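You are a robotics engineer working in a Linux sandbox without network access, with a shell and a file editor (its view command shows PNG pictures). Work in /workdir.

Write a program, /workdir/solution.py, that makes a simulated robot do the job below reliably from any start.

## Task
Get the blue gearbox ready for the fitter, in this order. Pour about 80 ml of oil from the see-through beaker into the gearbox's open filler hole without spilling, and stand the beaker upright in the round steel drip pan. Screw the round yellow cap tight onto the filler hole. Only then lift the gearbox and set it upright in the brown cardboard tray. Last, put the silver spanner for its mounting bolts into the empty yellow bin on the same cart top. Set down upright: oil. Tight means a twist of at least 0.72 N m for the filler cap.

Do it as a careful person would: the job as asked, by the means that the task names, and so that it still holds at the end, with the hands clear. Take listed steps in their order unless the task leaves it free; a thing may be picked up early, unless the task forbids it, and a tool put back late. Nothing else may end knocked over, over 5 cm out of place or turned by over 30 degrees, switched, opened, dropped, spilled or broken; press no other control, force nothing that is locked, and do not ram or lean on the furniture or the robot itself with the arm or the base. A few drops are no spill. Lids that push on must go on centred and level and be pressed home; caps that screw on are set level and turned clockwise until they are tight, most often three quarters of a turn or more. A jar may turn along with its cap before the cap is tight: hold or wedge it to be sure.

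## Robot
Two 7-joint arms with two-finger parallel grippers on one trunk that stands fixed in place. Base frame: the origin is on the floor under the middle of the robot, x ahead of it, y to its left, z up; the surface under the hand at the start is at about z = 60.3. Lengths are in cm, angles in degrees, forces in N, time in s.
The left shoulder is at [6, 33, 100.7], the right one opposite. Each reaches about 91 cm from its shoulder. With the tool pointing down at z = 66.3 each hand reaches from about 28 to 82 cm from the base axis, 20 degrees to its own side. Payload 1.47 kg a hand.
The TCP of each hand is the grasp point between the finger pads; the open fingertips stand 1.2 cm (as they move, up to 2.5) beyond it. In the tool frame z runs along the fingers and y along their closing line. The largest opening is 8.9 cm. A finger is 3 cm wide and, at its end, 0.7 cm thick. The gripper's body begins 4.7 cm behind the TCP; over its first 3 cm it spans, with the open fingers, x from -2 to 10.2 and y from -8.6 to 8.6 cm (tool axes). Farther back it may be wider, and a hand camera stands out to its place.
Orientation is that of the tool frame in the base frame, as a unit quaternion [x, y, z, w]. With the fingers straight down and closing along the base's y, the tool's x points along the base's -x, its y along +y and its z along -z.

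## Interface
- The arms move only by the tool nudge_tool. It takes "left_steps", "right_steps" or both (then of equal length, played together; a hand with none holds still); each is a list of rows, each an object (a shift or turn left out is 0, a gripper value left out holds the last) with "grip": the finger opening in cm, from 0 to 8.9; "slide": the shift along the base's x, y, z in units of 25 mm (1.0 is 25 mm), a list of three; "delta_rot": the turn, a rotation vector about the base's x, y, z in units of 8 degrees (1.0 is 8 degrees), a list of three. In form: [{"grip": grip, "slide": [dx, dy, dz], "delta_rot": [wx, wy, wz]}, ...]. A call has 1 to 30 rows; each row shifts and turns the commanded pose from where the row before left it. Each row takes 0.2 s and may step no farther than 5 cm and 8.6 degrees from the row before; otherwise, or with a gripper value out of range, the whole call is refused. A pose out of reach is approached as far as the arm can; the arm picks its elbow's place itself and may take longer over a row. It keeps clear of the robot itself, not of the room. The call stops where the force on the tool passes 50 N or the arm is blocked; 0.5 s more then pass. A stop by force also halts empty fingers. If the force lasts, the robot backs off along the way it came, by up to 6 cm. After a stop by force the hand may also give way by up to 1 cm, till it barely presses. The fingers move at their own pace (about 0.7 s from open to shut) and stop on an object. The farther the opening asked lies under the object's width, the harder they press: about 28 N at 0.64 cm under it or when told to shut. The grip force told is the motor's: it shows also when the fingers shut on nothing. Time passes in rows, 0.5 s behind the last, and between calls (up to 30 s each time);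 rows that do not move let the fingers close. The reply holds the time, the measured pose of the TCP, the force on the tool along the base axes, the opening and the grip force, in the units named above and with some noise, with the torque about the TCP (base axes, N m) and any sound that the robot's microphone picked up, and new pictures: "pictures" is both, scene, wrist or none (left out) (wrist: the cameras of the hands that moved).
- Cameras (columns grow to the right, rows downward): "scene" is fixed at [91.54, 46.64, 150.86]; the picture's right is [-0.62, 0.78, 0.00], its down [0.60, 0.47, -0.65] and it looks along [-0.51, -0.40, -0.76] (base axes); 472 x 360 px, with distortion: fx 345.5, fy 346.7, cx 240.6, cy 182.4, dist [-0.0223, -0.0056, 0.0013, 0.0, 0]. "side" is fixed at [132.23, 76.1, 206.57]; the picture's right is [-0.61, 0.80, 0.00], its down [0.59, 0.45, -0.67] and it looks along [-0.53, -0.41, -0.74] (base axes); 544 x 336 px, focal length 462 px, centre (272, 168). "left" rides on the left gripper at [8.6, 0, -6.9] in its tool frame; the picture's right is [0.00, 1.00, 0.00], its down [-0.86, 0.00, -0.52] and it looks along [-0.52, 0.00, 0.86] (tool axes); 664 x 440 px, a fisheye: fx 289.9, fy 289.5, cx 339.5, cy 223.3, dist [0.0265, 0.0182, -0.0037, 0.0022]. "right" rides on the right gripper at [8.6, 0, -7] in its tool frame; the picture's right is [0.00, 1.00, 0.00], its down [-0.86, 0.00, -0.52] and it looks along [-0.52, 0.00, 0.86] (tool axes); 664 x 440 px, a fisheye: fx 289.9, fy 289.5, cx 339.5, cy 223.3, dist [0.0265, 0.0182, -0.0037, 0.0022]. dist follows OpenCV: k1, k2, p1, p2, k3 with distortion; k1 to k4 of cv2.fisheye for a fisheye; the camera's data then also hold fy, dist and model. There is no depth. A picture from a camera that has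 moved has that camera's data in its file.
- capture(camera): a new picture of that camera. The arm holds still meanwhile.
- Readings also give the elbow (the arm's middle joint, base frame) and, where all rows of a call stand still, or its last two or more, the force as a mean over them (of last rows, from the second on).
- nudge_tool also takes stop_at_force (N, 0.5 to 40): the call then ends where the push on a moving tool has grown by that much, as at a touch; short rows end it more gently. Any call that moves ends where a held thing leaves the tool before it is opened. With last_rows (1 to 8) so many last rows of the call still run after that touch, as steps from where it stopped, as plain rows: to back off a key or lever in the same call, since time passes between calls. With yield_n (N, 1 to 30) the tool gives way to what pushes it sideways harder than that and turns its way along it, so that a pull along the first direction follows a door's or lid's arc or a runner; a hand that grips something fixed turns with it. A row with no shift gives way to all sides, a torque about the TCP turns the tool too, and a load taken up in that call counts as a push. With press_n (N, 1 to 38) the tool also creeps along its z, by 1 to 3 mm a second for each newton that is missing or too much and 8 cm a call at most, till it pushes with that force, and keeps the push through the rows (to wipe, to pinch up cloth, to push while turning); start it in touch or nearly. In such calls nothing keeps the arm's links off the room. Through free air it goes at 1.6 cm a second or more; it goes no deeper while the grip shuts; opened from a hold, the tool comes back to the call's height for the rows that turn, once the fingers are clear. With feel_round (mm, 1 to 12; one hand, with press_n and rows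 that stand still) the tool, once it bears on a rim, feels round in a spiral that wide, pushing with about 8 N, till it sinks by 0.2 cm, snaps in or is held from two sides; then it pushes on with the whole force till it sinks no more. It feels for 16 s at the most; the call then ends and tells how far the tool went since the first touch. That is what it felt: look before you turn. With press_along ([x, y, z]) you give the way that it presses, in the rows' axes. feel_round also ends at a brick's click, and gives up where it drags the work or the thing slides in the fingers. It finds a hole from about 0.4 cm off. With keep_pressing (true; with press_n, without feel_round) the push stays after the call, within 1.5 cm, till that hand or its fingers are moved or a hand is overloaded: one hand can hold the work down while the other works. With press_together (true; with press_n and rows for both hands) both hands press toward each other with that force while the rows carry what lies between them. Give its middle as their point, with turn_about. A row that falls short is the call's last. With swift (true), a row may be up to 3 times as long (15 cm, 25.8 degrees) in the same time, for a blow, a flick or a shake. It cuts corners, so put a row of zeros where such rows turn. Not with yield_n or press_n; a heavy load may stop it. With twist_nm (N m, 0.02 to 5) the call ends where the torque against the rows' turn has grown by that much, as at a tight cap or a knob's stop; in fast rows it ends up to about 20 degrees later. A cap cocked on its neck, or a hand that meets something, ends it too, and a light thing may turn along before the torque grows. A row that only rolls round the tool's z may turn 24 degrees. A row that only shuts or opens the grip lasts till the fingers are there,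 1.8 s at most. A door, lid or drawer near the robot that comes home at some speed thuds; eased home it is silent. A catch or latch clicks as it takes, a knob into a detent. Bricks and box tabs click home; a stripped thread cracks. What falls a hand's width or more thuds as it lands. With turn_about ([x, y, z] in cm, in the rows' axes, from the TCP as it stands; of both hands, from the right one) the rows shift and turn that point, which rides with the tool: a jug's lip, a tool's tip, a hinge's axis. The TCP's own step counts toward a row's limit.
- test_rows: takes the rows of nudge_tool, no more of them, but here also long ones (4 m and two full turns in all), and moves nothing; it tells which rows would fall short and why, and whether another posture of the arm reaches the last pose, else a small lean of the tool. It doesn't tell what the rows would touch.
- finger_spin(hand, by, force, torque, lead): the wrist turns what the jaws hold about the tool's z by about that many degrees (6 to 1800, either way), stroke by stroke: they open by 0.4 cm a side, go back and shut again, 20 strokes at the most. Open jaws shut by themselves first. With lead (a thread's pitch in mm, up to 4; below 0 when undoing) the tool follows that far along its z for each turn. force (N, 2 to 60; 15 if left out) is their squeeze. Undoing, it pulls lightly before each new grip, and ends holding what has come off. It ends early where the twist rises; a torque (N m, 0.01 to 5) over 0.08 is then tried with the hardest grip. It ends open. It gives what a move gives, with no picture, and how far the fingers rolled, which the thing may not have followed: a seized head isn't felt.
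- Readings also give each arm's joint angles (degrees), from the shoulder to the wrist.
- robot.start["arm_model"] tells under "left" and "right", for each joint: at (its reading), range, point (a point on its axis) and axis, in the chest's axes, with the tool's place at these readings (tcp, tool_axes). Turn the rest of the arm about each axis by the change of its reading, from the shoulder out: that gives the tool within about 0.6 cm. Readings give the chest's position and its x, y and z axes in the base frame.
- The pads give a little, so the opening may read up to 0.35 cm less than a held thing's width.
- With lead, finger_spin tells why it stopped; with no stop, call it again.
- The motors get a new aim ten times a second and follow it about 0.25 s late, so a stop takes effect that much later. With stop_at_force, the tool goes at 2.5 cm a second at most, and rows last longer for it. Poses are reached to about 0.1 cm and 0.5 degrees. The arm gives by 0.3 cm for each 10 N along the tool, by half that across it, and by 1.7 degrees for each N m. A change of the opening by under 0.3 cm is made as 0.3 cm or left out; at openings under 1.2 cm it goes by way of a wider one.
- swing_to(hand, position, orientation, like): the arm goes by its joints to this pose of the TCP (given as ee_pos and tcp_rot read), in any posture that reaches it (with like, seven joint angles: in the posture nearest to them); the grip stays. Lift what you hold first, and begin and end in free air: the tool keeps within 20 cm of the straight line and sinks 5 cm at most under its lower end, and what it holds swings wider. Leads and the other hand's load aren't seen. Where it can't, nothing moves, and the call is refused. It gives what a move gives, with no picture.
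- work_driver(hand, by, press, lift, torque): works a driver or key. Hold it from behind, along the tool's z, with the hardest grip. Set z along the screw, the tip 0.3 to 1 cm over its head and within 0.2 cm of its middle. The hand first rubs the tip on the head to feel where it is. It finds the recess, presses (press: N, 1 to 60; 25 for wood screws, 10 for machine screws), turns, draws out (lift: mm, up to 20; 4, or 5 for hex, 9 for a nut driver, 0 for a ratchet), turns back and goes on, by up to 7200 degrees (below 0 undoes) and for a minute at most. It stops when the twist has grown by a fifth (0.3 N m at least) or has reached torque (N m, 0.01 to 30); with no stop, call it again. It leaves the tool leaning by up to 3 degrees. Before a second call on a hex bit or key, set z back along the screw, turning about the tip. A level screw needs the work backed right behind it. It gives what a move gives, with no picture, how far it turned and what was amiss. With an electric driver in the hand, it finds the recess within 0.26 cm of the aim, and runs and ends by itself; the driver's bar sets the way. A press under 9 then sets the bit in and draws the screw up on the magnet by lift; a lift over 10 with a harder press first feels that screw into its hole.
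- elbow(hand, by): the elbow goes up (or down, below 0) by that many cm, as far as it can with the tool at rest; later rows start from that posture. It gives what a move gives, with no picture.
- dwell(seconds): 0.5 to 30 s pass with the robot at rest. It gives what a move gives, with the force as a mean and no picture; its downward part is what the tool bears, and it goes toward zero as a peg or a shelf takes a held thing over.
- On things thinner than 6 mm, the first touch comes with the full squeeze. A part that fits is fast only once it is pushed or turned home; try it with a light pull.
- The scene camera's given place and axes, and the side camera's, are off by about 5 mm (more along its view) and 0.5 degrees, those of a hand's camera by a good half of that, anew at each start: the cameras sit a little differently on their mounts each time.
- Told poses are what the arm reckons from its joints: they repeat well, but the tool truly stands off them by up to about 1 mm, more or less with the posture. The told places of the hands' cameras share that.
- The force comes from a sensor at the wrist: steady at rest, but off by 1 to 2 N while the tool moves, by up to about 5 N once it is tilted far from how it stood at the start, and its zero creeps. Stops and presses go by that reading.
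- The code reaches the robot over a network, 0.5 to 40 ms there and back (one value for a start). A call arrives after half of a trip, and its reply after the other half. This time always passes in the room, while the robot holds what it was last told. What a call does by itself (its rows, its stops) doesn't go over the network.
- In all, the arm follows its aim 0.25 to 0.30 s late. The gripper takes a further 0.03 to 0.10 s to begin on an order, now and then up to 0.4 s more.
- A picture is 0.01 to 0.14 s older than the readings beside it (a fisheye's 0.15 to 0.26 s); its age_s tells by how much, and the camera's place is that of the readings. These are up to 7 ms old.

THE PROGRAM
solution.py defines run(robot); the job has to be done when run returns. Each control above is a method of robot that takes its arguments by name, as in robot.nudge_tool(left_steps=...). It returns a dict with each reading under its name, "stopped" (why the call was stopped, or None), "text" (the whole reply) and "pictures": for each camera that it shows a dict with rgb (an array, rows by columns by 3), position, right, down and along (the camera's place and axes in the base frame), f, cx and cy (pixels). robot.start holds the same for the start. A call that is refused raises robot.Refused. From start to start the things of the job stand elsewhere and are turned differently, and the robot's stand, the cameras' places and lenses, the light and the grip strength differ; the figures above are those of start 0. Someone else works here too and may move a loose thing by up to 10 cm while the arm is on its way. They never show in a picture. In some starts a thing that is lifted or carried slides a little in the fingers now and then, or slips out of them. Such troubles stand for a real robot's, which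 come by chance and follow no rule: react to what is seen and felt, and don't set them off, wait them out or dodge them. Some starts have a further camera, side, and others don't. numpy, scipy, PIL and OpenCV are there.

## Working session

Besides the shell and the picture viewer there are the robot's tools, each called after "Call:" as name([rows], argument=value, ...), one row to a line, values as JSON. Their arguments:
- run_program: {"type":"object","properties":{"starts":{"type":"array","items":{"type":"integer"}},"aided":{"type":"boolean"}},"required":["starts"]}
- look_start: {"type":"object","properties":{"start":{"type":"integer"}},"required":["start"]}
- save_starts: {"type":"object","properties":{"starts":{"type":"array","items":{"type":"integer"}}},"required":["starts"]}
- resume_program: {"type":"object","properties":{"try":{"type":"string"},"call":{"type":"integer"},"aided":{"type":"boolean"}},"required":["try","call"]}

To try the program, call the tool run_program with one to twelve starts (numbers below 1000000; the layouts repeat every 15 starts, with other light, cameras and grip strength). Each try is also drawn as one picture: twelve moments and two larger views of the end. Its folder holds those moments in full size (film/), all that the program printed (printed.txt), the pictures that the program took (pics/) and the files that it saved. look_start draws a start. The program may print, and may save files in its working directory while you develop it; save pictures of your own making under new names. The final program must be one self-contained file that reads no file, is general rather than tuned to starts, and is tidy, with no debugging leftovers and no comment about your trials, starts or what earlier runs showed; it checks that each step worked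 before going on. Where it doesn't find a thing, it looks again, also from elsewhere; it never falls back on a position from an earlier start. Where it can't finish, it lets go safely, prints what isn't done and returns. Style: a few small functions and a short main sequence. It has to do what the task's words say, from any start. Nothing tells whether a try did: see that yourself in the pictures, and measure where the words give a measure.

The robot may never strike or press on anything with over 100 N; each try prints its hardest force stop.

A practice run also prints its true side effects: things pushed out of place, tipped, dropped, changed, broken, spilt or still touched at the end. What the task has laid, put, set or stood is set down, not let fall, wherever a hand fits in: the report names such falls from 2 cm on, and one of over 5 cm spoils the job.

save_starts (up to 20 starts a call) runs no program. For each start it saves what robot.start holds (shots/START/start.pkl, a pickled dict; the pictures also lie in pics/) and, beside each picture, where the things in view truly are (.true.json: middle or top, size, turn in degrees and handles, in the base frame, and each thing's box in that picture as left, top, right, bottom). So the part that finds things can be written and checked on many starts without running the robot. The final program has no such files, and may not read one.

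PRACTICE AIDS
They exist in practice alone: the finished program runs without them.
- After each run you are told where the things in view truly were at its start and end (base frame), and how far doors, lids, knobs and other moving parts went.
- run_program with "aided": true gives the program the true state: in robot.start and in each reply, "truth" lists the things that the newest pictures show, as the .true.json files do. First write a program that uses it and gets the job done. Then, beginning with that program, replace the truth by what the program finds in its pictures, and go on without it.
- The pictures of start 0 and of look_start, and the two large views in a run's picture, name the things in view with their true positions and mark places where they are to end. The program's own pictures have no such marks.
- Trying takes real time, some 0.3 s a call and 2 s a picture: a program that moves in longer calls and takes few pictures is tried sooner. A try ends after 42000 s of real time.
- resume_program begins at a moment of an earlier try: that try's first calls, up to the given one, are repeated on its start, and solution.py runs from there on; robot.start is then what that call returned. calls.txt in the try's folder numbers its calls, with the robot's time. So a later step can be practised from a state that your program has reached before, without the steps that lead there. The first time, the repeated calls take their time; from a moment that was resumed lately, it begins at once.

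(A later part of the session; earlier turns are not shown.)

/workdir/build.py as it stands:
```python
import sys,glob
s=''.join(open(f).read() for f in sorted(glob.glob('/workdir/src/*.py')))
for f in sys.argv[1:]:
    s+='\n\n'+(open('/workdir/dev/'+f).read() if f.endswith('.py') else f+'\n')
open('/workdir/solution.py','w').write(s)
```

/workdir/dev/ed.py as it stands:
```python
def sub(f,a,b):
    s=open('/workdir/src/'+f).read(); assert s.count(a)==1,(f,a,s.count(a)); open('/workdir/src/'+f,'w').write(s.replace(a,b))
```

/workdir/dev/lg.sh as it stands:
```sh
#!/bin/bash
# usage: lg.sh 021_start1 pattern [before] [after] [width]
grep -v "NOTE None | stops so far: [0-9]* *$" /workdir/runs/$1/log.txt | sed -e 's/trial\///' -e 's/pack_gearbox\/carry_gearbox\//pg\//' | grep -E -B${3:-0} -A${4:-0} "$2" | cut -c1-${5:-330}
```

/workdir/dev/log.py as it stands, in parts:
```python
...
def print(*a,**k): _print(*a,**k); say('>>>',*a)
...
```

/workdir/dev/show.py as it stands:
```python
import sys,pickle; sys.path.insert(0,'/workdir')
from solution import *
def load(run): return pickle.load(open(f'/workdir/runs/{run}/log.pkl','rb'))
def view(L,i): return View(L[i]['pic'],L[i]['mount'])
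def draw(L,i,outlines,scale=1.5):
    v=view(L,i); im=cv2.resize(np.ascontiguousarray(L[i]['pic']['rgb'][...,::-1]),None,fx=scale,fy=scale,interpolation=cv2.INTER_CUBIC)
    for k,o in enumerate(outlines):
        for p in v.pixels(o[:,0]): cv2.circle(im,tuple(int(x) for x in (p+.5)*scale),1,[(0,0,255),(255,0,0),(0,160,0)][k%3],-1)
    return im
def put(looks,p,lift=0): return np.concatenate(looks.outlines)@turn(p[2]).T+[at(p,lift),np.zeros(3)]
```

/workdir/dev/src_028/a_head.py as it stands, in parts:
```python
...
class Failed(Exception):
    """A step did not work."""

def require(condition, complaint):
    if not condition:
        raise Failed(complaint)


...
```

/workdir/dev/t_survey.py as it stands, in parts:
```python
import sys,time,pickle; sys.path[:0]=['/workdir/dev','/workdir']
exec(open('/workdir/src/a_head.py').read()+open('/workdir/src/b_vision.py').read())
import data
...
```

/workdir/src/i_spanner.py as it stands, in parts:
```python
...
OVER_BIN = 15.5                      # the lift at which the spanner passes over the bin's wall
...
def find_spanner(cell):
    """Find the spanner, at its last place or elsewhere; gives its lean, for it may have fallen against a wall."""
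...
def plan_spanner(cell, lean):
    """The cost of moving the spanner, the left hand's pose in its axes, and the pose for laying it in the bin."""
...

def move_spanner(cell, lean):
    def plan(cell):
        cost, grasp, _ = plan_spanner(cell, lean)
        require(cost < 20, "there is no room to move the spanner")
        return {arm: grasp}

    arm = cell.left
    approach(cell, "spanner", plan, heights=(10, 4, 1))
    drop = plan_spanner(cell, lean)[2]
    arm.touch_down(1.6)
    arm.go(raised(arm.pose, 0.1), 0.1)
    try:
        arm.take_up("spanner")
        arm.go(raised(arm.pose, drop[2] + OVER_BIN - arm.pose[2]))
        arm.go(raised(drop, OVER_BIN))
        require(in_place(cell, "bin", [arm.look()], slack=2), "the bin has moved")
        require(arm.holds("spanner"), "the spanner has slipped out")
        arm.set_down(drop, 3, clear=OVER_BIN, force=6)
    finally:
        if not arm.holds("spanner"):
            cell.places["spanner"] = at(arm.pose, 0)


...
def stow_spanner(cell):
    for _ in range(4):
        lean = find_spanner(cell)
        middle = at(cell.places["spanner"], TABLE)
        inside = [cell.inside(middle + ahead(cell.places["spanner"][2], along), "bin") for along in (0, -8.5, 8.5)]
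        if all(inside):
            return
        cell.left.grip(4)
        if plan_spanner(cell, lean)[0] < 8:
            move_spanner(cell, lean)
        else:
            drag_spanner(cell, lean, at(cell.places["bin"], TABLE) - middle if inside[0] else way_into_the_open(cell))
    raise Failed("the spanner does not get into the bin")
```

```bash
cd /workdir; dev/lg.sh 029_start24 "spanner" 0 0 230 | grep -v "^--" | tail -48
```

```text
  FIND spanner stow_spanner/find_spanner/find v5 z92 err [ 18.99   2.49 -36.04] sure 1.52 next 1.42 (0.2s)
  FIND spanner stow_spanner/find_spanner/find v5 z92 err [ 16.09 -19.44  54.11] sure 1.47 next 1.47 (0.3s)
  FIND spanner stow_spanner/find_spanner/find v5 z92 err [  35.47  -19.78 -162.35] sure 1.45 next 1.36 (1.4s)
  FIND spanner stow_spanner/find_spanner/find v5 z92 err [ 35.47 -21.58 176.39] sure 1.30 next 1.16 (1.4s)
  FIND spanner stow_spanner/find_spanner/find v5 z92 err [  34.63  -18.83 -156.91] sure 1.35 next 1.28 (1.8s)
  FIND spanner stow_spanner/find_spanner/find v5 z92 err [ 20.84   9.7  109.75] sure 1.31 next 1.12 (1.9s)
#21 t128 r17 stow_spanner/find_spanner/look_down/travel  | L16 [44.8 38.7 92.2 -83.0 28.3 0.2] F[-0.6 0.4 0.1] T[-0.02 -0.06 0.04] w8.88 g0.1 q[-2 -7 -20 134 28 63 -120]
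#24 t131 r3 stow_spanner/find_spanner/look_down/travel  | L5 [32.9 37.3 92.3 -83.5 27.8 0.2] F[-0.8 0.5 -0.4] T[-0.08 -0.1 0.07] w8.88 g0.1 q[-8 -32 -20 154 18 66 -116]
  FIND spanner stow_spanner/find_spanner/find v7 z92 err [-0.53 -0.5   0.71] sure 1.77 next 1.47 (0.2s)
  FIND spanner stow_spanner/find_spanner/find v7 z92 err [-0.13 -0.    2.35] sure 1.98 next 1.49 (0.2s)
  FIND spanner stow_spanner/find_spanner/find v7 z92 err [  -0.88    0.37 -176.01] sure 1.51 next 1.33 (1.4s)
  FIND spanner stow_spanner/find_spanner/find v7 z92 err [-0.98 -0.41  3.57] sure 1.67 next 1.30 (1.4s)
  FIND spanner stow_spanner/find_spanner/find v7 z92 err [-1.32 -1.1   1.51] sure 1.46 next 1.17 (1.8s)
  FIND spanner stow_spanner/find_spanner/find v7 z92 err [-1.19 -0.79  4.56] sure 1.48 next 1.25 (1.8s)
#27 t140 r11 stow_spanner/grip  | L1 [32.9 37.3 92.3 -83.5 27.8 0.2] F[-0.7 0.3 -0.2] T[-0.04 -0.08 0.06] w4.04 g0.1 q[-8 -32 -20 154 18 66 -116]
#28 t147 r11 stow_spanner/move_spanner/approach/travel  | L18 [40.6 33.5 89.3 0.5 14.3 0.2] F[-0.1 -0.1 -0.5] T[0.01 -0.04 0.02] w4.04 g0.2 q[-24 -30 26 160 22 35 -16]
#29 t152 r7 stow_spanner/move_spanner/approach/travel  | L18 [48.4 29.6 86.4 84.2 0.2 0.0] F[0.2 0.0 -0.3] T[0.01 0.04 0.01] w4.04 g0.2 q[-56 0 61 135 -1 45 90]
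  FIND spanner stow_spanner/move_spanner/approach/relocate/find v8 z86 err [ 0.26 -0.76  2.97] sure 1.65 next 1.42 (0.2s)
#32 t159 r12 stow_spanner/move_spanner/approach  | L19 [48.7 28.8 72.7 85.1 -0.2 -0.1] F[0.3 -0.1 -0.4] T[0.01 0.05 0.01] w4.04 g0.1 q[-38 28 39 135 -39 28 119]
  REFINE spanner stow_spanner/move_spanner/approach/in_place/refine v9 z73 err [ 0.16 -0.98  3.04] share 0.24
#35 t163 r6 stow_spanner/move_spanner/approach  | L9 [48.7 28.6 66.5 85.1 -0.2 -0.0] F[0.3 -0.1 -0.7] T[0.01 0.03 0.01] w4.04 g0.1 q[-29 38 28 131 -50 22 127]
  REFINE spanner stow_spanner/move_spanner/approach/in_place/refine v10 z67 err [ 0.09 -1.42  2.67] share 0.29
#38 t166 r3 stow_spanner/move_spanner/approach  | L4 [48.6 28.2 63.7 84.6 0.3 0.2] F[0.2 0.0 -0.4] T[0.02 0.04 0.01] w4.04 g0.1 q[-24 42 24 129 -54 20 131]
  REFINE spanner stow_spanner/move_spanner/approach/in_place/refine v11 z64 err [ 0.13 -1.64  3.04] share 0.23
#41 t168 r2 stow_spanner/move_spanner/approach  | L2 [48.6 28.0 63.6 84.7 0.1 -0.2] F[0.2 -0.1 -0.6] T[0.02 0.03 0.0] w4.04 g0.0 q[-24 42 23 129 -55 19 132]
#42 t172 r6 stow_spanner/move_spanner/touch_down  | L11 [48.6 28.0 62.7 84.7 0.1 -0.1] F[0.0 0.4 0.0] T[-0.03 0.05 0.02] w4.04 g0.0 q[-22 44 22 128 -55 18 132]
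#43 t172 r2 stow_spanner/move_spanner  | L1 [48.6 28.0 62.8 84.7 0.1 -0.2] F[0.3 0.0 -0.7] T[-0.01 0.05 0.02] w4.04 g0.1 q[-22 43 22 128 -55 18 132]
#44 t174 r2 stow_spanner/move_spanner/take_up/grip  | L1 [48.6 28.0 62.8 84.7 0.1 -0.2] F[0.2 0.2 0.1] T[0.04 0.04 0.02] w0.6 g27.3 q[-22 43 22 128 -55 18 132]
#45 t175 r3 stow_spanner/move_spanner/take_up  | L4 [48.6 28.0 64.8 84.7 0.1 -0.2] F[0.0 0.1 -1.6] T[-0.04 0.01 0.01] w0.6 g27.4 q[-25 40 25 130 -52 20 130]
#46 t176 r4 stow_spanner/move_spanner  | L5 [48.6 27.9 78.5 84.7 0.1 -0.1] F[0.2 0.0 -1.7] T[-0.02 0.03 0.01] w0.6 g27.3 q[-45 18 50 137 -25 34 110]
#47 t179 r6 stow_spanner/move_spanner  | L9 [72.5 23.8 78.6 76.8 0.0 -0.2] F[0.1 -0.3 -1.6] T[0.01 -0.01 0.01] w0.6 g27.1 q[-15 59 38 68 -35 64 101]
   TRUTH spanner [48.5 29.6 82. ] -> [73.  25.4 77. ] z 77.6
  REFINE bin stow_spanner/move_spanner/in_place/refine v12 z79 err [-0.21 -0.02  0.06] share 0.57
#50 t180 r2 stow_spanner/move_spanner/set_down  | L1 [72.6 23.7 78.5 76.8 -0.3 0.2] F[0.0 -0.1 -1.5] T[-0.01 0.0 0.01] w0.6 g27.5 q[-14 59 38 67 -35 65 101]
#51 t188 r18 stow_spanner/move_spanner/set_down  | L25 [72.6 23.7 64.0 76.8 -0.1 -0.1] F[0.1 0.0 -1.8] T[-0.02 0.02 0.0] w0.6 g27.0 q[-10 74 32 62 -39 53 102]
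#52 t190 r6 stow_spanner/move_spanner/set_down/touch_down  | L17 [72.7 23.7 63.2 76.8 0.1 -0.1] F[0.1 0.2 -0.5] T[0.01 -0.03 -0.01] w0.6 g27.5 q[-10 76 31 61 -39 53 102]
#53 t191 r2 stow_spanner/move_spanner/set_down/grip  | L1 [72.6 23.7 63.2 76.8 0.1 -0.1] F[0.0 0.0 -0.6] T[0.01 0.01 0.01] w3.0 g0.0 q[-10 76 31 61 -39 53 102]
#54 t193 r3 stow_spanner/move_spanner/set_down  | L6 [72.6 23.7 68.2 76.8 0.1 -0.2] F[0.1 0.0 -0.8] T[0.0 0.01 0.0] w3.0 g0.0 q[-12 69 32 66 -37 55 102]
#55 t195 r3 stow_spanner/move_spanner/set_down/rise  | L7 [72.6 23.7 86.3 76.8 0.1 -0.2] F[0.0 -0.2 -0.6] T[0.03 -0.01 0.0] w3.0 g0.0 q[-14 53 38 64 -31 72 99]
#56 t199 r7 stow_spanner/find_spanner/look_down/travel  | L18 [63.5 31.0 92.3 -8.0 28.3 0.4] F[-0.7 0.3 -1.0] T[-0.07 -0.15 0.01] w3.0 g0.0 q[-66 22 68 124 -41 24 22]
#57 t200 r2 stow_spanner/find_spanner/look_down/grip  | L1 [63.6 31.1 92.3 -8.0 28.1 0.2] F[-0.5 0.1 -1.1] T[-0.06 -0.14 0.02] w8.84 g0.0 q[-66 23 68 124 -41 24 22]
#60 t203 r2 stow_spanner/find_spanner/look_down/travel  | L5 [61.8 19.2 92.3 -8.0 28.0 0.3] F[-0.4 0.4 -1.0] T[-0.09 -0.12 0.0] w8.84 g0.1 q[-48 19 63 123 -45 26 40]
  FIND spanner stow_spanner/find_spanner/find v14 z92 err [-0.12 -0.2  -0.17] sure 2.16 next 1.45 (0.2s)
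  FIND spanner stow_spanner/find_spanner/find v14 z92 err [   0.31    0.45 -179.63] sure 1.95 next 1.51 (0.3s)
  FIND spanner stow_spanner/find_spanner/find v14 z92 err [  -0.28    0.11 -175.79] sure 1.84 next 1.49 (1.5s)
  FIND spanner stow_spanner/find_spanner/find v14 z92 err [-0.39 -0.55  3.59] sure 1.76 next 1.31 (1.5s)
  FIND spanner stow_spanner/find_spanner/find v14 z92 err [-1.72 -4.23 -3.87] sure 1.76 next 1.42 (2.1s)
  FIND spanner stow_spanner/find_spanner/find v14 z92 err [ -0.4    0.5  175.72] sure 1.61 next 1.30 (2.2s)
```

View /workdir/runs/029_start24/film.png

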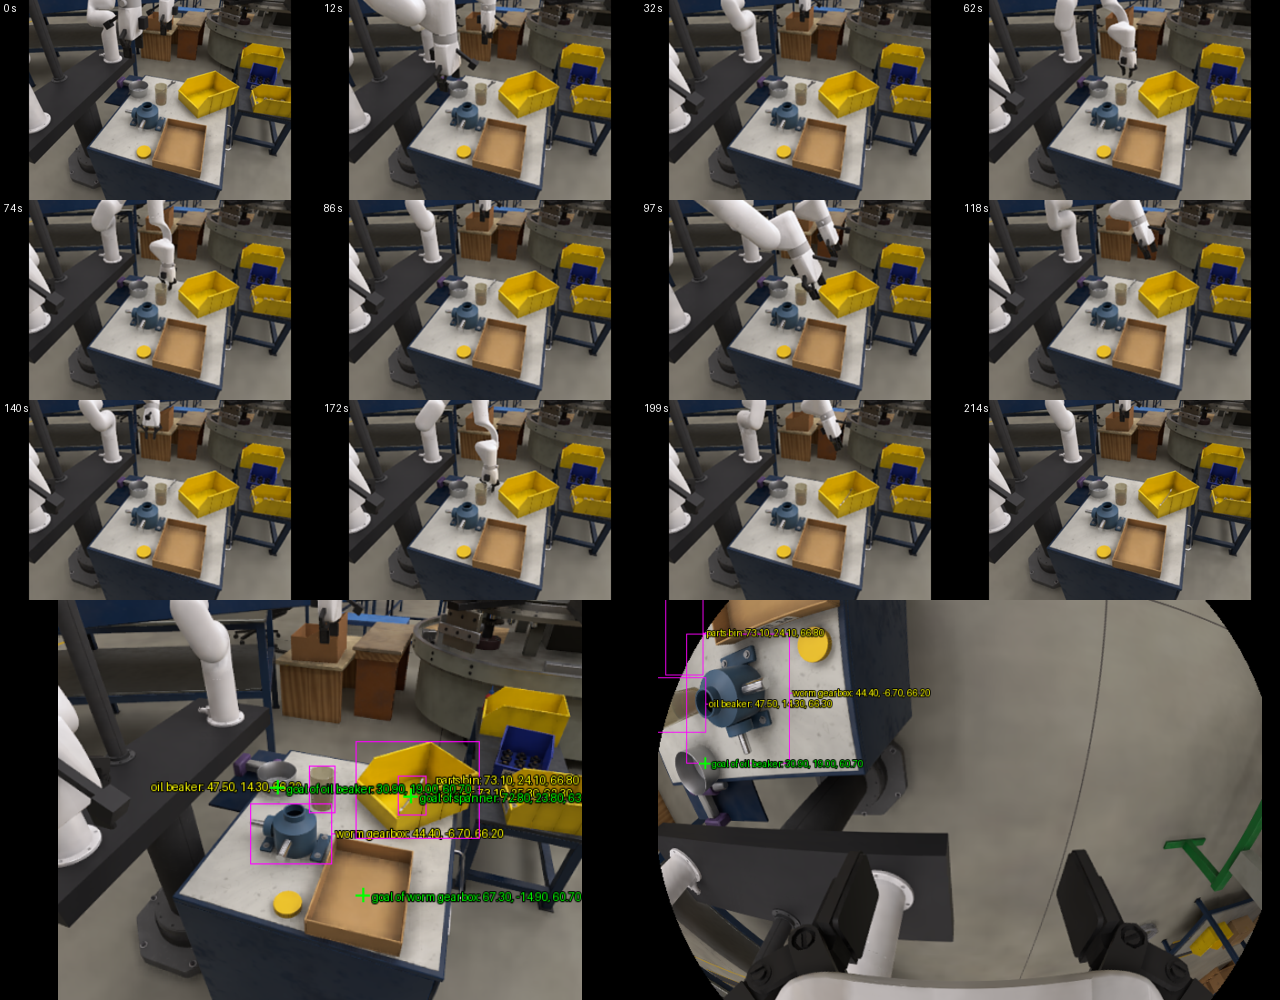

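Call:
resume_program(try="025_start13", call=43, aided=true)

```text
start 13: the program ran to its end; ended at 610 s after 265 calls; force stops 0; side effects: none; picture: runs/030_start13/film.png
truly, at the start (base frame, cm): oil beaker middle [53.9, 14.4, 66.3], turned 3.0 degrees; worm gearbox middle [35.4, -7.2, 66.2], turned -112.0 degrees; wash beaker top [32.0, 20.8, 60.7], turned -166.0 degrees; kit tray top [76.7, 6.5, 60.7], turned 0.0 degrees; spanner middle [46.1, 37.0, 60.7], turned 144.0 degrees; parts bin middle [70.4, 34.7, 66.8], turned -90.0 degrees; filler cap middle [55.0, -16.3, 61.1], turned -90.0 degrees; cleaning pan middle [32.0, 20.8, 63.3], turned -166.0 degrees; kit tray middle [76.7, 6.5, 62.8], turned 0.0 degrees
truly, at the end (base frame, cm): oil beaker middle [53.9, 14.4, 66.3], turned 3.0 degrees; worm gearbox middle [35.4, -7.2, 66.2], turned -112.0 degrees; wash beaker top [32.0, 20.8, 60.7], turned -166.0 degrees; kit tray top [76.7, 6.5, 60.7], turned 0.0 degrees; spanner middle [49.7, 38.8, 61.2], turned 78.0 degrees; parts bin middle [70.4, 34.7, 66.8], turned -90.0 degrees
truly, parts that move: tool cart first drawer slides from 0 (shut) to 460 (open) mm: 0 at the start, 0 to 0 on the way, 0 at the end; tool cart second drawer slides from 0 (shut) to 460 (open) mm: 0 at the start, 0 to 0 on the way, 0 at the end
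Could not spanner: the hands do not get to the spanner
Could not spanner: something is in the way of the load
Could not spanner: there is no room to move the spanner
Could not spanner: there is no room to move the spanner
Could not spanner: there is no room to move the spanner
Could not spanner: there is no room to move the spanner
Could not spanner: there is no room to move the spanner
Could not spanner: there is no room to move the spanner
Not done: spanner
real 994 calls 265 pics 71
```

Call:
resume_program(try="026_start25", call=43, aided=true)

```text
start 25: the program ran to its end; ended at 247 s after 82 calls; force stops 0; side effects: none; picture: runs/031_start25/film.png
truly, at the start (base frame, cm): oil beaker middle [43.3, 17.2, 66.3], turned -90.0 degrees; worm gearbox middle [36.5, -7.5, 66.2], turned 56.0 degrees; wash beaker top [30.2, 26.3, 60.7], turned -1.0 degrees; kit tray top [74.1, -22.3, 60.7], turned -176.0 degrees; spanner middle [54.8, 25.8, 60.7], turned -114.0 degrees; parts bin middle [75.4, 17.3, 66.8], turned 168.0 degrees; filler cap middle [55.0, -24.7, 61.1], turned -90.0 degrees; kit tray middle [74.1, -22.3, 62.8], turned -176.0 degrees; cleaning pan middle [30.2, 26.3, 63.3], turned -1.0 degrees
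truly, at the end (base frame, cm): oil beaker middle [43.3, 17.2, 66.3], turned -90.0 degrees; worm gearbox middle [36.5, -7.5, 66.2], turned 56.0 degrees; wash beaker top [30.2, 26.3, 60.7], turned -1.0 degrees; kit tray top [74.1, -22.3, 60.7], turned -176.0 degrees; spanner middle [79.4, 15.7, 61.1], turned -104.0 degrees; parts bin middle [75.5, 17.2, 66.8], turned 168.0 degrees
truly, parts that move: tool cart first drawer slides from 0 (shut) to 460 (open) mm: 0 at the start, 0 to 0 on the way, 0 at the end; tool cart second drawer slides from 0 (shut) to 460 (open) mm: 0 at the start, 0 to 0 on the way, 0 at the end
The job is done.
real 297 calls 82 pics 19
```

```bash
cd /workdir; dev/lg.sh 030_start13 "spanner|>>>|TRUTH" 0 0 230 | grep -v "^--" | grep -v "FIND spanner stow_spanner/find_spanner" | sed -e 's/stow_spanner\///' | head -120
```

```text
  FIND spanner survey/find v3 z92 err [  5.55 -67.27 103.05] sure 1.70 next 1.66 (0.8s)
#15 t111 r4 find_spanner/look_down/travel  | L9 [60.5 40.0 92.3 0.9 27.8 -0.2] F[-0.1 -0.4 0.5] T[0.05 0.02 0.02] w8.89 g0.1 q[2 4 -10 131 12 18 -17]
#18 t114 r2 find_spanner/look_down/travel  | L4 [60.7 28.1 92.3 1.1 28.1 0.1] F[-0.1 -0.2 0.5] T[0.02 0.01 0.0] w8.89 g0.1 q[12 4 -7 132 -9 17 14]
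#21 t126 r18 find_spanner/look_down/travel  | L17 [44.9 38.7 92.3 -83.0 27.9 0.1] F[0.1 -0.1 0.7] T[0.07 0.02 -0.02] w8.89 g0.0 q[4 -7 -25 134 27 63 -119]
#24 t129 r3 find_spanner/look_down/travel  | L5 [32.8 37.3 92.3 -83.3 27.9 0.2] F[0.1 0.0 0.9] T[0.06 0.01 -0.01] w8.89 g0.0 q[-4 -33 -24 155 15 65 -114]
#27 t138 r13 grip  | L1 [32.8 37.3 92.3 -83.4 27.9 0.1] F[0.1 -0.1 0.9] T[0.07 0.02 -0.02] w3.96 g0.1 q[-4 -33 -24 155 15 65 -114]
#28 t145 r10 move_spanner/approach/travel  | L17 [41.0 38.3 89.3 -2.4 14.3 -0.0] F[-0.4 -0.1 0.1] T[0.01 -0.06 0.0] w3.96 g0.0 q[-23 -27 14 159 17 34 -25]
#29 t149 r5 move_spanner/approach/travel  | L17 [49.1 39.4 86.2 79.1 0.2 -0.1] F[-0.4 0.2 0.2] T[-0.04 -0.06 -0.01] w3.96 g0.0 q[-42 2 34 133 -2 44 72]
  FIND spanner move_spanner/approach/relocate/find v8 z86 err [  0.97   2.76 178.44] sure 1.59 next 1.49 (0.2s)
#32 t153 r4 move_spanner/approach/travel  | L3 [50.6 42.6 86.4 76.3 11.9 -0.1] F[-0.5 0.0 -0.2] T[0.0 -0.07 -0.02] w3.96 g0.0 q[-40 4 32 133 -20 41 83]
  FIND spanner move_spanner/approach/relocate/find v9 z86 err [  0.29  -0.16 178.62] sure 1.77 next 1.20 (0.2s)
#35 t156 r4 move_spanner/approach/travel  | L3 [49.8 38.8 86.3 76.7 0.1 0.3] F[-0.3 0.2 0.1] T[-0.05 -0.04 -0.01] w3.96 g0.1 q[-41 4 33 132 -3 45 72]
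  FIND spanner move_spanner/approach/relocate/find v10 z86 err [  0.59  -0.16 177.08] sure 1.63 next 1.47 (0.2s)
#38 t164 r9 move_spanner/approach  | L19 [50.0 38.9 72.6 75.3 0.2 -0.1] F[-0.2 0.0 0.3] T[-0.01 -0.03 -0.01] w3.96 g0.0 q[-35 25 25 133 -25 26 86]
  REFINE spanner move_spanner/approach/in_place/refine v11 z73 err [  0.5   -0.24 176.27] share 0.28
#41 t168 r5 move_spanner/approach  | L9 [49.9 38.7 66.6 74.3 -0.0 0.3] F[-0.3 0.2 0.3] T[-0.03 -0.04 -0.01] w3.96 g0.0 q[-30 36 18 130 -33 19 92]
  REFINE spanner move_spanner/approach/in_place/refine v12 z67 err [  0.55  -0.07 176.39] share 0.19
#44 t173 r4 move_spanner/approach/travel/rise  | L7 [49.9 38.7 86.3 74.3 -0.0 0.3] F[-0.2 0.3 0.0] T[-0.05 -0.03 -0.02] w3.96 g0.1 q[-42 4 35 131 -4 46 70]
#45 t174 r1 move_spanner/approach/travel  | L1 [50.0 38.8 86.3 73.9 -0.2 -0.3] F[-0.5 0.1 0.2] T[-0.03 -0.08 -0.02] w3.96 g0.0 q[-43 4 35 132 -3 45 68]
  FIND spanner move_spanner/approach/relocate/find v13 z86 err [  0.28  -0.1  178.53] sure 1.65 next 1.41 (0.2s)
#48 t181 r8 move_spanner/approach  | L19 [49.7 38.9 72.6 76.4 0.1 0.1] F[-0.2 0.6 0.5] T[-0.09 -0.04 -0.01] w3.96 g0.1 q[-36 25 26 134 -26 26 87]
  REFINE spanner move_spanner/approach/in_place/refine v14 z73 err [  0.5   -0.16 176.49] share 0.27
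#51 t186 r4 move_spanner/approach  | L8 [49.9 38.9 66.6 74.9 0.1 0.3] F[-0.7 0.2 0.2] T[-0.05 -0.11 -0.01] w3.96 g0.0 q[-30 36 18 130 -34 19 93]
  REFINE spanner move_spanner/approach/in_place/refine v15 z67 err [  0.52   0.06 176.59] share 0.29
#54 t188 r2 move_spanner/approach  | L4 [49.9 39.0 63.7 74.5 -0.2 -0.3] F[-0.4 0.6 0.4] T[-0.1 -0.06 -0.01] w3.96 g0.0 q[-27 40 14 128 -37 15 94]
  REFINE spanner move_spanner/approach/in_place/refine v16 z64 err [  0.6   -0.03 177.13] share 0.22
>>> Could not spanner: the hands do not get to the spanner
  FIND spanner survey/find v20 z92 err [-0.24 -0.16 -3.93] sure 1.64 next 1.47 (0.4s)
#73 t219 r4 find_spanner/look_down/travel  | L12 [48.6 50.7 92.3 -52.0 27.4 0.1] F[0.0 0.3 0.9] T[0.0 0.04 -0.03] w8.89 g0.2 q[9 0 -42 128 34 55 -106]
#76 t221 r2 find_spanner/look_down/travel  | L5 [39.0 43.2 92.3 -52.2 28.5 0.0] F[0.0 0.4 0.9] T[0.0 0.04 -0.03] w8.89 g0.0 q[2 -28 -33 152 17 49 -92]
#79 t230 r11 grip  | L1 [39.0 43.2 92.3 -52.3 28.5 -0.1] F[0.1 0.2 1.0] T[0.01 0.06 -0.03] w3.96 g0.1 q[2 -28 -34 152 17 49 -92]
#80 t239 r13 move_spanner/approach/travel  | L27 [49.1 39.7 86.3 77.7 -0.1 0.2] F[-0.1 0.5 0.6] T[-0.08 -0.02 -0.02] w3.96 g0.0 q[-27 2 18 133 -1 45 70]
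  FIND spanner move_spanner/approach/relocate/find v23 z86 err [ 1.07  2.27 -1.1 ] sure 1.69 next 1.55 (0.1s)
#83 t243 r4 move_spanner/approach/travel  | L3 [50.7 42.3 86.3 76.7 11.6 -0.1] F[-0.3 0.5 0.1] T[-0.09 -0.05 -0.03] w3.96 g0.0 q[-25 4 17 133 -18 41 82]
  FIND spanner move_spanner/approach/relocate/find v24 z86 err [ 0.76  0.82 -0.75] sure 1.92 next 1.32 (0.2s)
#86 t250 r10 move_spanner/approach  | L18 [50.3 40.8 72.9 77.1 12.0 0.1] F[-0.3 0.5 0.2] T[-0.09 -0.03 -0.02] w3.96 g0.1 q[-18 23 9 134 -39 24 103]
  REFINE spanner move_spanner/approach/in_place/refine v25 z73 err [ 0.78  0.89 -1.04] share 0.67
#89 t255 r5 move_spanner/approach  | L9 [50.4 40.8 66.9 77.1 12.0 0.1] F[-0.2 0.4 0.0] T[-0.08 -0.02 -0.02] w3.96 g0.0 q[-14 34 3 130 -48 17 112]
  REFINE spanner move_spanner/approach/in_place/refine v26 z67 err [ 0.83  0.96 -1.04] share 0.57
#92 t257 r3 move_spanner/approach  | L4 [50.5 41.0 63.9 77.1 12.0 0.1] F[-0.1 0.4 0.1] T[-0.08 -0.02 -0.02] w3.96 g0.0 q[-11 39 0 127 -51 14 115]
  REFINE spanner move_spanner/approach/in_place/refine v27 z64 err [ 0.75  0.97 -0.24] share 0.33
#95 t259 r2 move_spanner/approach  | L2 [50.4 40.9 64.0 77.5 12.2 -0.4] F[-0.2 0.3 -0.1] T[-0.06 -0.03 -0.02] w3.96 g0.1 q[-10 39 -2 128 -52 13 117]
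#96 t263 r5 move_spanner/touch_down  | L11 [50.3 40.9 63.0 77.6 12.2 -0.2] F[-0.4 0.1 0.3] T[-0.07 -0.07 -0.02] w3.96 g0.0 q[-10 40 -1 127 -54 13 119]
#97 t264 r1 move_spanner  | L1 [50.3 40.9 63.1 77.6 12.2 -0.2] F[-0.3 0.5 0.0] T[-0.09 -0.04 -0.02] w3.96 g0.1 q[-10 40 -1 127 -54 13 119]
#98 t265 r2 move_spanner/take_up/grip  | L1 [50.3 40.9 63.1 77.6 12.3 -0.3] F[-0.5 0.5 0.0] T[-0.06 -0.04 -0.02] w0.61 g27.5 q[-10 40 -1 127 -54 13 119]
#99 t266 r3 move_spanner/take_up  | L4 [50.4 40.9 65.1 77.6 12.3 -0.3] F[-0.3 0.6 -1.4] T[-0.07 -0.05 -0.03] w0.61 g27.6 q[-12 37 1 129 -51 15 116]
#100 t268 r4 move_spanner  | L5 [50.3 40.9 78.6 77.6 12.3 -0.3] F[-0.3 0.4 -1.5] T[-0.04 -0.05 -0.03] w0.61 g27.7 q[-22 13 14 136 -30 30 96]
#101 t270 r6 move_spanner  | L10 [70.7 34.1 78.5 30.0 0.1 0.1] F[-0.3 0.6 -1.0] T[-0.11 -0.06 -0.01] w0.61 g28.0 q[-20 50 27 79 -24 57 42]
   TRUTH spanner [49.4 39.  78. ] -> [68.5 33.  30. ] z 76.9
  REFINE bin move_spanner/in_place/refine v28 z78 err [ 0.07 -0.45 -0.21] share 0.68
#104 t272 r2 move_spanner/set_down  | L1 [70.7 34.3 78.5 30.1 0.1 0.1] F[-0.3 0.5 -1.1] T[-0.08 -0.06 -0.02] w0.61 g27.7 q[-20 50 27 79 -24 57 42]
#105 t279 r15 move_spanner/set_down  | L25 [70.8 34.3 65.2 29.8 0.1 -0.1] F[-0.2 0.6 -1.1] T[-0.1 -0.05 -0.01] w0.61 g27.8 q[-17 65 23 75 -29 46 44]
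>>> Could not spanner: something is in the way of the load
   TRUTH spanner [68.5 33.  30. ] -> [49.7 38.8 78. ] z 61.2
  FIND spanner survey/find v32 z92 err [ 0.17 -0.15 -1.31] sure 1.64 next 0.90 (0.3s)
#128 t327 r4 find_spanner/look_down/travel  | L12 [48.6 51.5 92.3 -51.0 27.8 0.3] F[0.2 0.3 1.0] T[-0.02 0.07 -0.05] w8.89 g0.0 q[8 1 -42 127 35 56 -107]
#131 t330 r2 find_spanner/look_down/travel  | L5 [39.2 44.0 92.2 -50.9 28.1 0.0] F[-0.2 0.4 0.8] T[-0.02 0.02 -0.03] w8.89 g0.0 q[3 -28 -35 152 16 48 -91]
#134 t339 r10 grip  | L1 [39.2 44.0 92.2 -50.9 28.1 -0.1] F[0.0 0.3 0.7] T[-0.02 0.03 -0.03] w4.03 g0.1 q[3 -28 -35 152 17 48 -91]
#135 t348 r12 move_spanner/approach/travel  | L27 [49.5 40.0 86.4 77.3 -0.1 -0.1] F[-0.5 0.5 0.0] T[-0.09 -0.06 -0.03] w4.03 g0.1 q[-24 3 15 132 -1 45 69]
  FIND spanner move_spanner/approach/relocate/find v35 z86 err [ 1.1   2.23 -0.73] sure 1.84 next 1.37 (0.2s)
>>> Could not spanner: there is no room to move the spanner
  FIND spanner survey/find v39 z92 err [ 0.29  0.27 -1.48] sure 1.62 next 0.90 (0.3s)
#153 t378 r4 find_spanner/look_down/travel  | L12 [48.9 52.6 92.4 -49.7 27.9 -0.2] F[-0.5 0.4 1.0] T[-0.01 -0.03 -0.01] w8.89 g0.1 q[5 3 -42 125 36 57 -107]
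#156 t380 r2 find_spanner/look_down/travel  | L5 [39.7 44.7 92.2 -50.1 27.9 0.1] F[-0.2 0.3 0.9] T[-0.01 0.02 -0.02] w8.89 g0.1 q[2 -26 -34 151 18 48 -92]
#159 t390 r10 grip  | L1 [39.7 44.8 92.2 -50.1 27.9 -0.0] F[-0.3 0.3 0.9] T[-0.01 0.02 -0.02] w3.96 g0.0 q[2 -26 -35 150 18 48 -92]
#160 t398 r11 move_spanner/approach/travel  | L27 [49.6 40.0 86.4 77.4 0.0 -0.2] F[-0.6 0.8 0.3] T[-0.14 -0.1 -0.02] w3.96 g0.1 q[-24 3 15 132 -1 45 69]
  FIND spanner move_spanner/approach/relocate/find v42 z86 err [ 1.12  2.28 -1.08] sure 1.74 next 1.28 (0.1s)
>>> Could not spanner: there is no room to move the spanner
  FIND spanner survey/find v46 z92 err [ 0.3   0.33 -1.33] sure 1.62 next 0.98 (0.4s)
#178 t428 r4 find_spanner/look_down/travel  | L12 [49.0 52.7 92.3 -49.3 28.0 0.0] F[-0.2 0.5 1.0] T[-0.02 0.02 -0.03] w8.86 g0.0 q[6 3 -42 125 37 56 -107]
#181 t431 r2 find_spanner/look_down/travel  | L5 [39.7 44.9 92.3 -49.7 28.0 0.1] F[-0.3 0.5 1.4] T[-0.01 0.02 -0.03] w8.86 g0.1 q[2 -26 -35 150 18 48 -91]
#184 t440 r10 grip  | L1 [39.7 44.9 92.3 -49.7 28.0 0.1] F[-0.4 0.4 1.1] T[-0.01 -0.01 -0.02] w3.96 g0.0 q[2 -26 -35 150 18 48 -91]
#185 t449 r12 move_spanner/approach/travel  | L27 [49.5 39.9 86.3 77.1 -0.2 -0.3] F[-0.7 0.7 0.7] T[-0.12 -0.1 -0.02] w3.96 g0.0 q[-23 3 14 132 0 45 68]
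  FIND spanner move_spanner/approach/relocate/find v49 z86 err [ 1.12  2.21 -0.6 ] sure 1.79 next 1.31 (0.2s)
>>> Could not spanner: there is no room to move the spanner
  FIND spanner survey/find v53 z92 err [ 0.29 -0.18 -2.3 ] sure 1.55 next 0.95 (0.4s)
#203 t479 r4 find_spanner/look_down/travel  | L12 [49.0 52.6 92.3 -49.6 28.0 -0.1] F[-0.5 0.4 1.2] T[-0.01 -0.01 -0.01] w8.89 g0.0 q[5 3 -41 125 37 56 -108]
#206 t482 r2 find_spanner/look_down/travel  | L5 [39.7 44.8 92.3 -49.7 27.9 0.0] F[-0.5 0.1 1.1] T[0.02 0.0 -0.01] w8.89 g0.0 q[2 -26 -34 150 18 48 -92]
#209 t492 r11 grip  | L1 [39.8 44.8 92.3 -49.7 27.9 0.0] F[-0.2 0.1 0.9] T[0.02 0.0 -0.02] w4.0 g0.0 q[2 -26 -34 150 18 48 -92]
#210 t501 r10 move_spanner/approach/travel  | L26 [49.6 39.9 86.3 77.2 0.1 -0.5] F[-0.5 0.6 0.3] T[-0.11 -0.07 -0.03] w4.0 g0.0 q[-23 3 14 132 -1 44 69]
  FIND spanner move_spanner/approach/relocate/find v56 z86 err [ 1.17  2.29 -0.5 ] sure 1.84 next 1.31 (0.2s)
>>> Could not spanner: there is no room to move the spanner
  FIND spanner survey/find v60 z92 err [ 0.29  0.27 -1.44] sure 1.61 next 0.91 (0.4s)
#228 t531 r4 find_spanner/look_down/travel  | L12 [49.1 52.6 92.3 -49.6 28.2 0.3] F[-0.5 0.3 0.9] T[0.0 -0.03 0.0] w8.89 g0.0 q[6 3 -42 125 37 56 -108]
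#231 t534 r2 find_spanner/look_down/travel  | L5 [39.8 44.8 92.2 -49.9 28.0 -0.1] F[-0.5 0.3 0.8] T[-0.01 -0.02 -0.01] w8.89 g0.0 q[1 -25 -34 150 19 48 -92]
#234 t544 r11 grip  | L1 [39.8 44.9 92.2 -49.9 27.9 -0.2] F[-0.4 0.5 0.9] T[-0.03 -0.02 -0.02] w3.96 g0.0 q[1 -25 -34 150 19 48 -92]
#235 t553 r12 move_spanner/approach/travel  | L27 [49.5 40.0 86.4 77.1 0.2 -0.1] F[-0.8 0.4 0.3] T[-0.09 -0.11 -0.02] w3.96 g0.1 q[-25 3 16 132 -1 45 69]
  FIND spanner move_spanner/approach/relocate/find v63 z86 err [ 1.09  2.23 -0.9 ] sure 1.81 next 1.33 (0.2s)
>>> Could not spanner: there is no room to move the spanner
  FIND spanner survey/find v67 z92 err [ 0.29  0.3  -1.29] sure 1.65 next 0.92 (0.4s)
#253 t582 r4 find_spanner/look_down/travel  | L12 [49.0 52.5 92.3 -49.4 27.9 0.2] F[-0.6 0.3 0.9] T[-0.01 -0.04 -0.01] w8.86 g0.1 q[6 3 -42 126 36 56 -107]
#256 t584 r2 find_spanner/look_down/travel  | L5 [39.7 44.8 92.2 -49.8 27.8 0.4] F[-0.7 0.2 1.0] T[0.01 -0.04 0.0] w8.86 g0.0 q[2 -26 -34 151 18 48 -92]
#259 t594 r10 grip  | L1 [39.7 44.8 92.2 -49.8 27.6 -0.1] F[-0.6 0.4 1.0] T[-0.01 -0.05 -0.01] w3.96 g0.0 q[2 -26 -34 150 17 48 -91]
#260 t603 r12 move_spanner/approach/travel  | L27 [49.5 40.0 86.4 77.2 0.6 -0.2] F[-0.9 0.3 0.1] T[-0.05 -0.13 -0.02] w3.96 g0.1 q[-24 3 15 132 -2 45 70]
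  FIND spanner move_spanner/approach/relocate/find v70 z86 err [ 1.13  2.23 -0.83] sure 1.74 next 1.29 (0.2s)
>>> Could not spanner: there is no room to move the spanner
>>> Not done: spanner
>>> real 994 calls 265 pics 71
```

```bash
cd /workdir; cat > /tmp/s.py <<'EOF'
import sys; sys.path.insert(0,'/workdir/dev')
from show import *
L=load('030_start13')
for i in (7,8,24,34,35): print(i,L[i]['raw']['spanner'])
ims=[draw(L,i,[],1.0) for i in (7,8,24,34)]
cv2.imwrite('/workdir/v/a.png',np.vstack([np.hstack(ims[:2]),np.hstack(ims[2:])]))
EOF
python3 /tmp/s.py; grep "FIND spanner stow_spanner/find_spanner" runs/030_start13/log.txt | cut -c1-140 | sed -n 7,26p
```

```text
7 {'name': 'spanner', 'centre': [49.4, 39.0, 61.2], 'size': [20.8, 3.2, 0.8], 'yaw': 78.0, 'tilt': 91, 'foot_top_z': [58.8, 63.5]}
8 {'name': 'spanner', 'centre': [49.4, 39.0, 61.2], 'size': [20.8, 3.2, 0.8], 'yaw': 78.0, 'tilt': 91, 'foot_top_z': [58.8, 63.5]}
24 {'name': 'spanner', 'centre': [49.4, 39.0, 61.2], 'size': [20.8, 3.2, 0.8], 'yaw': 78.0, 'tilt': 91, 'foot_top_z': [58.8, 63.5]}
34 {'name': 'spanner', 'centre': [49.7, 38.8, 61.2], 'size': [20.8, 3.2, 0.8], 'yaw': 78.0, 'tilt': 91, 'foot_top_z': [58.9, 63.5]}
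35 {'name': 'spanner', 'centre': [49.7, 38.8, 61.2], 'size': [20.8, 3.2, 0.8], 'yaw': 78.0, 'tilt': 91, 'foot_top_z': [58.9, 63.5]}
  FIND spanner stow_spanner/find_spanner/find v7 z92 err [-0.29  0.74 -0.68] sure 1.94 next 1.55 (0.3s)
  FIND spanner stow_spanner/find_spanner/find v7 z92 err [-0.17  0.36  1.11] sure 2.07 next 1.18 (0.3s)
  FIND spanner stow_spanner/find_spanner/find v7 z92 err [-0.96 -0.25 -2.19] sure 1.54 next 1.24 (1.4s)
  FIND spanner stow_spanner/find_spanner/find v7 z92 err [-0.83 -0.04  1.99] sure 1.58 next 1.11 (1.4s)
  FIND spanner stow_spanner/find_spanner/find v7 z92 err [  -1.02   -0.07 -178.09] sure 1.45 next 1.23 (1.9s)
  FIND spanner stow_spanner/find_spanner/find v7 z92 err [-1.2  -0.86  2.94] sure 1.46 next 1.20 (1.9s)
  FIND spanner stow_spanner/find_spanner/find v22 z92 err [-0.28  0.74 -0.67] sure 2.13 next 1.42 (0.2s)
  FIND spanner stow_spanner/find_spanner/find v22 z92 err [-0.32 -0.07 -1.82] sure 1.86 next 1.34 (0.3s)
  FIND spanner stow_spanner/find_spanner/find v22 z92 err [-0.68  0.27 -5.65] sure 1.59 next 1.19 (1.4s)
  FIND spanner stow_spanner/find_spanner/find v22 z92 err [-0.74 -0.41  4.45] sure 1.60 next 1.20 (1.3s)
  FIND spanner stow_spanner/find_spanner/find v22 z92 err [  -0.99   -0.31 -176.96] sure 1.52 next 1.11 (1.8s)
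  FIND spanner stow_spanner/find_spanner/find v22 z92 err [-1.25 -1.24  6.93] sure 1.50 next 1.13 (1.8s)
  FIND spanner stow_spanner/find_spanner/find v34 z92 err [-0.15  1.19 -0.73] sure 2.09 next 1.42 (0.2s)
  FIND spanner stow_spanner/find_spanner/find v34 z92 err [ -0.09   0.09 178.72] sure 1.77 next 1.32 (0.3s)
  FIND spanner stow_spanner/find_spanner/find v34 z92 err [-0.67  0.34 -5.7 ] sure 1.58 next 1.23 (1.5s)
  FIND spanner stow_spanner/find_spanner/find v34 z92 err [ -0.48   1.2  174.08] sure 1.59 next 1.21 (1.5s)
  FIND spanner stow_spanner/find_spanner/find v34 z92 err [  -0.96   -0.24 -176.24] sure 1.55 next 1.16 (1.9s)
  FIND spanner stow_spanner/find_spanner/find v34 z92 err [-1.27 -1.28  7.74] sure 1.49 next 1.07 (2.0s)
  FIND spanner stow_spanner/find_spanner/find v41 z92 err [-0.13  1.19 -0.7 ] sure 2.15 next 1.44 (0.3s)
  FIND spanner stow_spanner/find_spanner/find v41 z92 err [ -0.31   0.42 177.32] sure 1.81 next 1.23 (0.2s)
```

View /workdir/v/a.png

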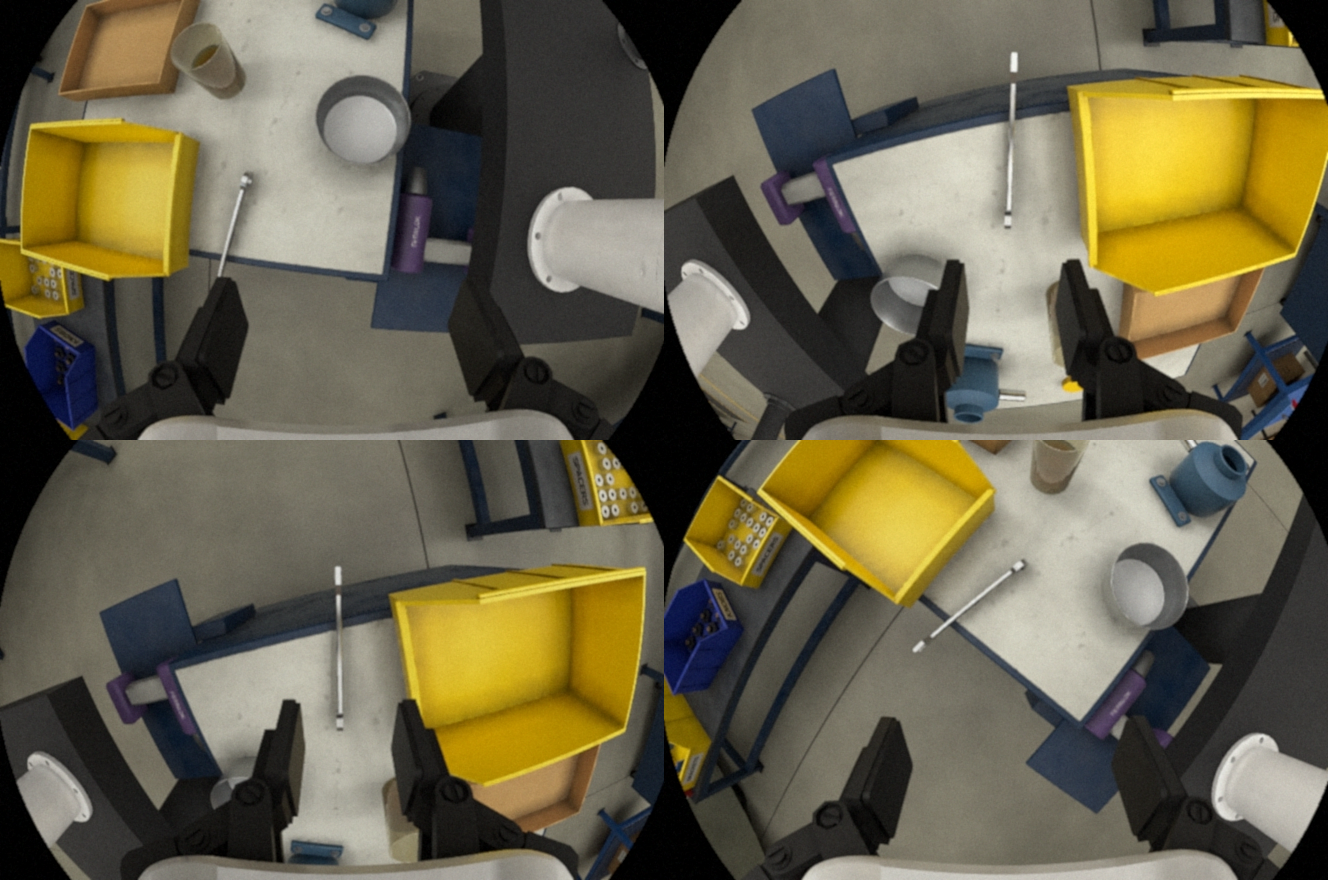

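```bash
cd /workdir; cat > /tmp/p4.py <<'EOF'
import sys; sys.path.insert(0,'/workdir/dev')
from ed import sub
sub('a_head.py','''def require(condition, complaint):
    if not condition:
        raise Failed(complaint)
''','''class Cramped(Failed):
    """There is no room for a step as it was planned."""


def require(condition, complaint, failure=Failed):
    if not condition:
        raise failure(complaint)
''')
sub('i_spanner.py','''require(cost < 20, "there is no room to move the spanner")''','''require(cost < 10, "there is no room to move the spanner", Cramped)''')
sub('i_spanner.py','''        if plan_spanner(cell, lean)[0] < 8:
            move_spanner(cell, lean)
        else:
''','''        try:
            move_spanner(cell, lean)
        except Cramped:
''')
sub('i_spanner.py','clear=OVER_BIN, force=6)','clear=OVER_BIN, force=6, slack=3.5)')
sub('i_spanner.py','''    for _ in range(4):
        lean = find_spanner(cell)''','''    for _ in range(5):
        lean = find_spanner(cell)''')
EOF
python3 /tmp/p4.py; dev/lg.sh 028_start49 "in the way of the load" 8 1 250; python3 build.py log.py rs.py 'STEPS=[("spanner",stow_spanner,["bin"])]'
```

```text
#467 t803 r2 stow_spanner/move_spanner/take_up  | L4 [46.4 29.1 64.8 -78.2 -0.0 0.0] F[-0.2 -0.1 -1.4] T[0.01 -0.03 0.03] w1.35 g28.4 q[11 33 -4 138 13 8 -83]
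#468 t805 r4 stow_spanner/move_spanner  | L5 [46.5 29.0 78.6 -78.2 -0.0 0.0] F[-0.3 -0.1 -1.7] T[0.02 -0.05 0.03] w1.35 g27.8 q[17 8 -11 142 3 30 -75]
#469 t808 r5 stow_spanner/move_spanner  | L10 [71.8 28.1 78.5 -30.0 0.1 0.0] F[-0.3 -0.1 -1.6] T[0.02 -0.04 0.03] w1.35 g28.1 q[15 50 -16 74 15 57 -33]
   TRUTH spanner [ 46.5  29.  101. ] -> [ 71.9  28.  150. ] z 76.4
  REFINE bin stow_spanner/move_spanner/in_place/refine v113 z79 err [0.24 0.09 0.35] share 0.64
#472 t810 r2 stow_spanner/move_spanner/set_down  | L1 [71.9 28.2 78.6 -30.1 0.1 0.0] F[-0.1 -0.1 -1.5] T[0.01 -0.02 0.03] w1.35 g28.1 q[15 50 -16 74 15 57 -34]
#473 t813 r6 stow_spanner/move_spanner/set_down  | L25 [71.9 28.2 72.1 -30.1 0.1 -0.1] F[-0.4 0.6 -0.7] T[-0.09 -0.07 0.04] w0.0 g22.9 q[14 57 -14 74 16 51 -34]
   NOTE stopped in row 12 (left hand): the held thing left the tool; the commanded pose is now the measured one | heard: thud stopped in row 12 (left hand): the held thing left the tool; the commanded pose is now the measured one
>>> Could not put the spanner into the bin: something is in the way of the load
#474 t814 r1 get_clear/let_go/grip  | L1 [71.9 28.1 72.2 -30.1 0.1 0.0] F[-0.2 -0.1 -0.3] T[0.01 -0.04 0.03] w2.49 g0.0 q[14 57 -14 74 16 51 -34]
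```

Call:
resume_program(try="025_start13", call=43, aided=true)

```text
start 13: the program ran to its end; ended at 330 s after 126 calls; force stops 0; side effects: none; picture: runs/032_start13/film.png
truly, at the start (base frame, cm): oil beaker middle [53.9, 14.4, 66.3], turned 3.0 degrees; worm gearbox middle [35.4, -7.2, 66.2], turned -112.0 degrees; wash beaker top [32.0, 20.8, 60.7], turned -166.0 degrees; kit tray top [76.7, 6.5, 60.7], turned 0.0 degrees; spanner middle [46.1, 37.0, 60.7], turned 144.0 degrees; parts bin middle [70.4, 34.7, 66.8], turned -90.0 degrees; filler cap middle [55.0, -16.3, 61.1], turned -90.0 degrees; cleaning pan middle [32.0, 20.8, 63.3], turned -166.0 degrees; kit tray middle [76.7, 6.5, 62.8], turned 0.0 degrees
truly, at the end (base frame, cm): oil beaker middle [53.9, 14.4, 66.3], turned 3.0 degrees; worm gearbox middle [35.4, -7.2, 66.2], turned -112.0 degrees; wash beaker top [32.0, 20.8, 60.7], turned -166.0 degrees; kit tray top [76.7, 6.5, 60.7], turned 0.0 degrees; spanner middle [67.9, 32.6, 62.3], turned 30.0 degrees; parts bin middle [70.4, 34.7, 66.8], turned -90.0 degrees
truly, parts that move: tool cart first drawer slides from 0 (shut) to 460 (open) mm: 0 at the start, 0 to 0 on the way, 0 at the end; tool cart second drawer slides from 0 (shut) to 460 (open) mm: 0 at the start, 0 to 0 on the way, 0 at the end
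Could not spanner: the spanner is out of sight
The job is done.
real 464 calls 126 pics 32
```

```bash
cd /workdir; python3 build.py log.py rs.py 'STEPS=[]'
```

```text
(no output)
```

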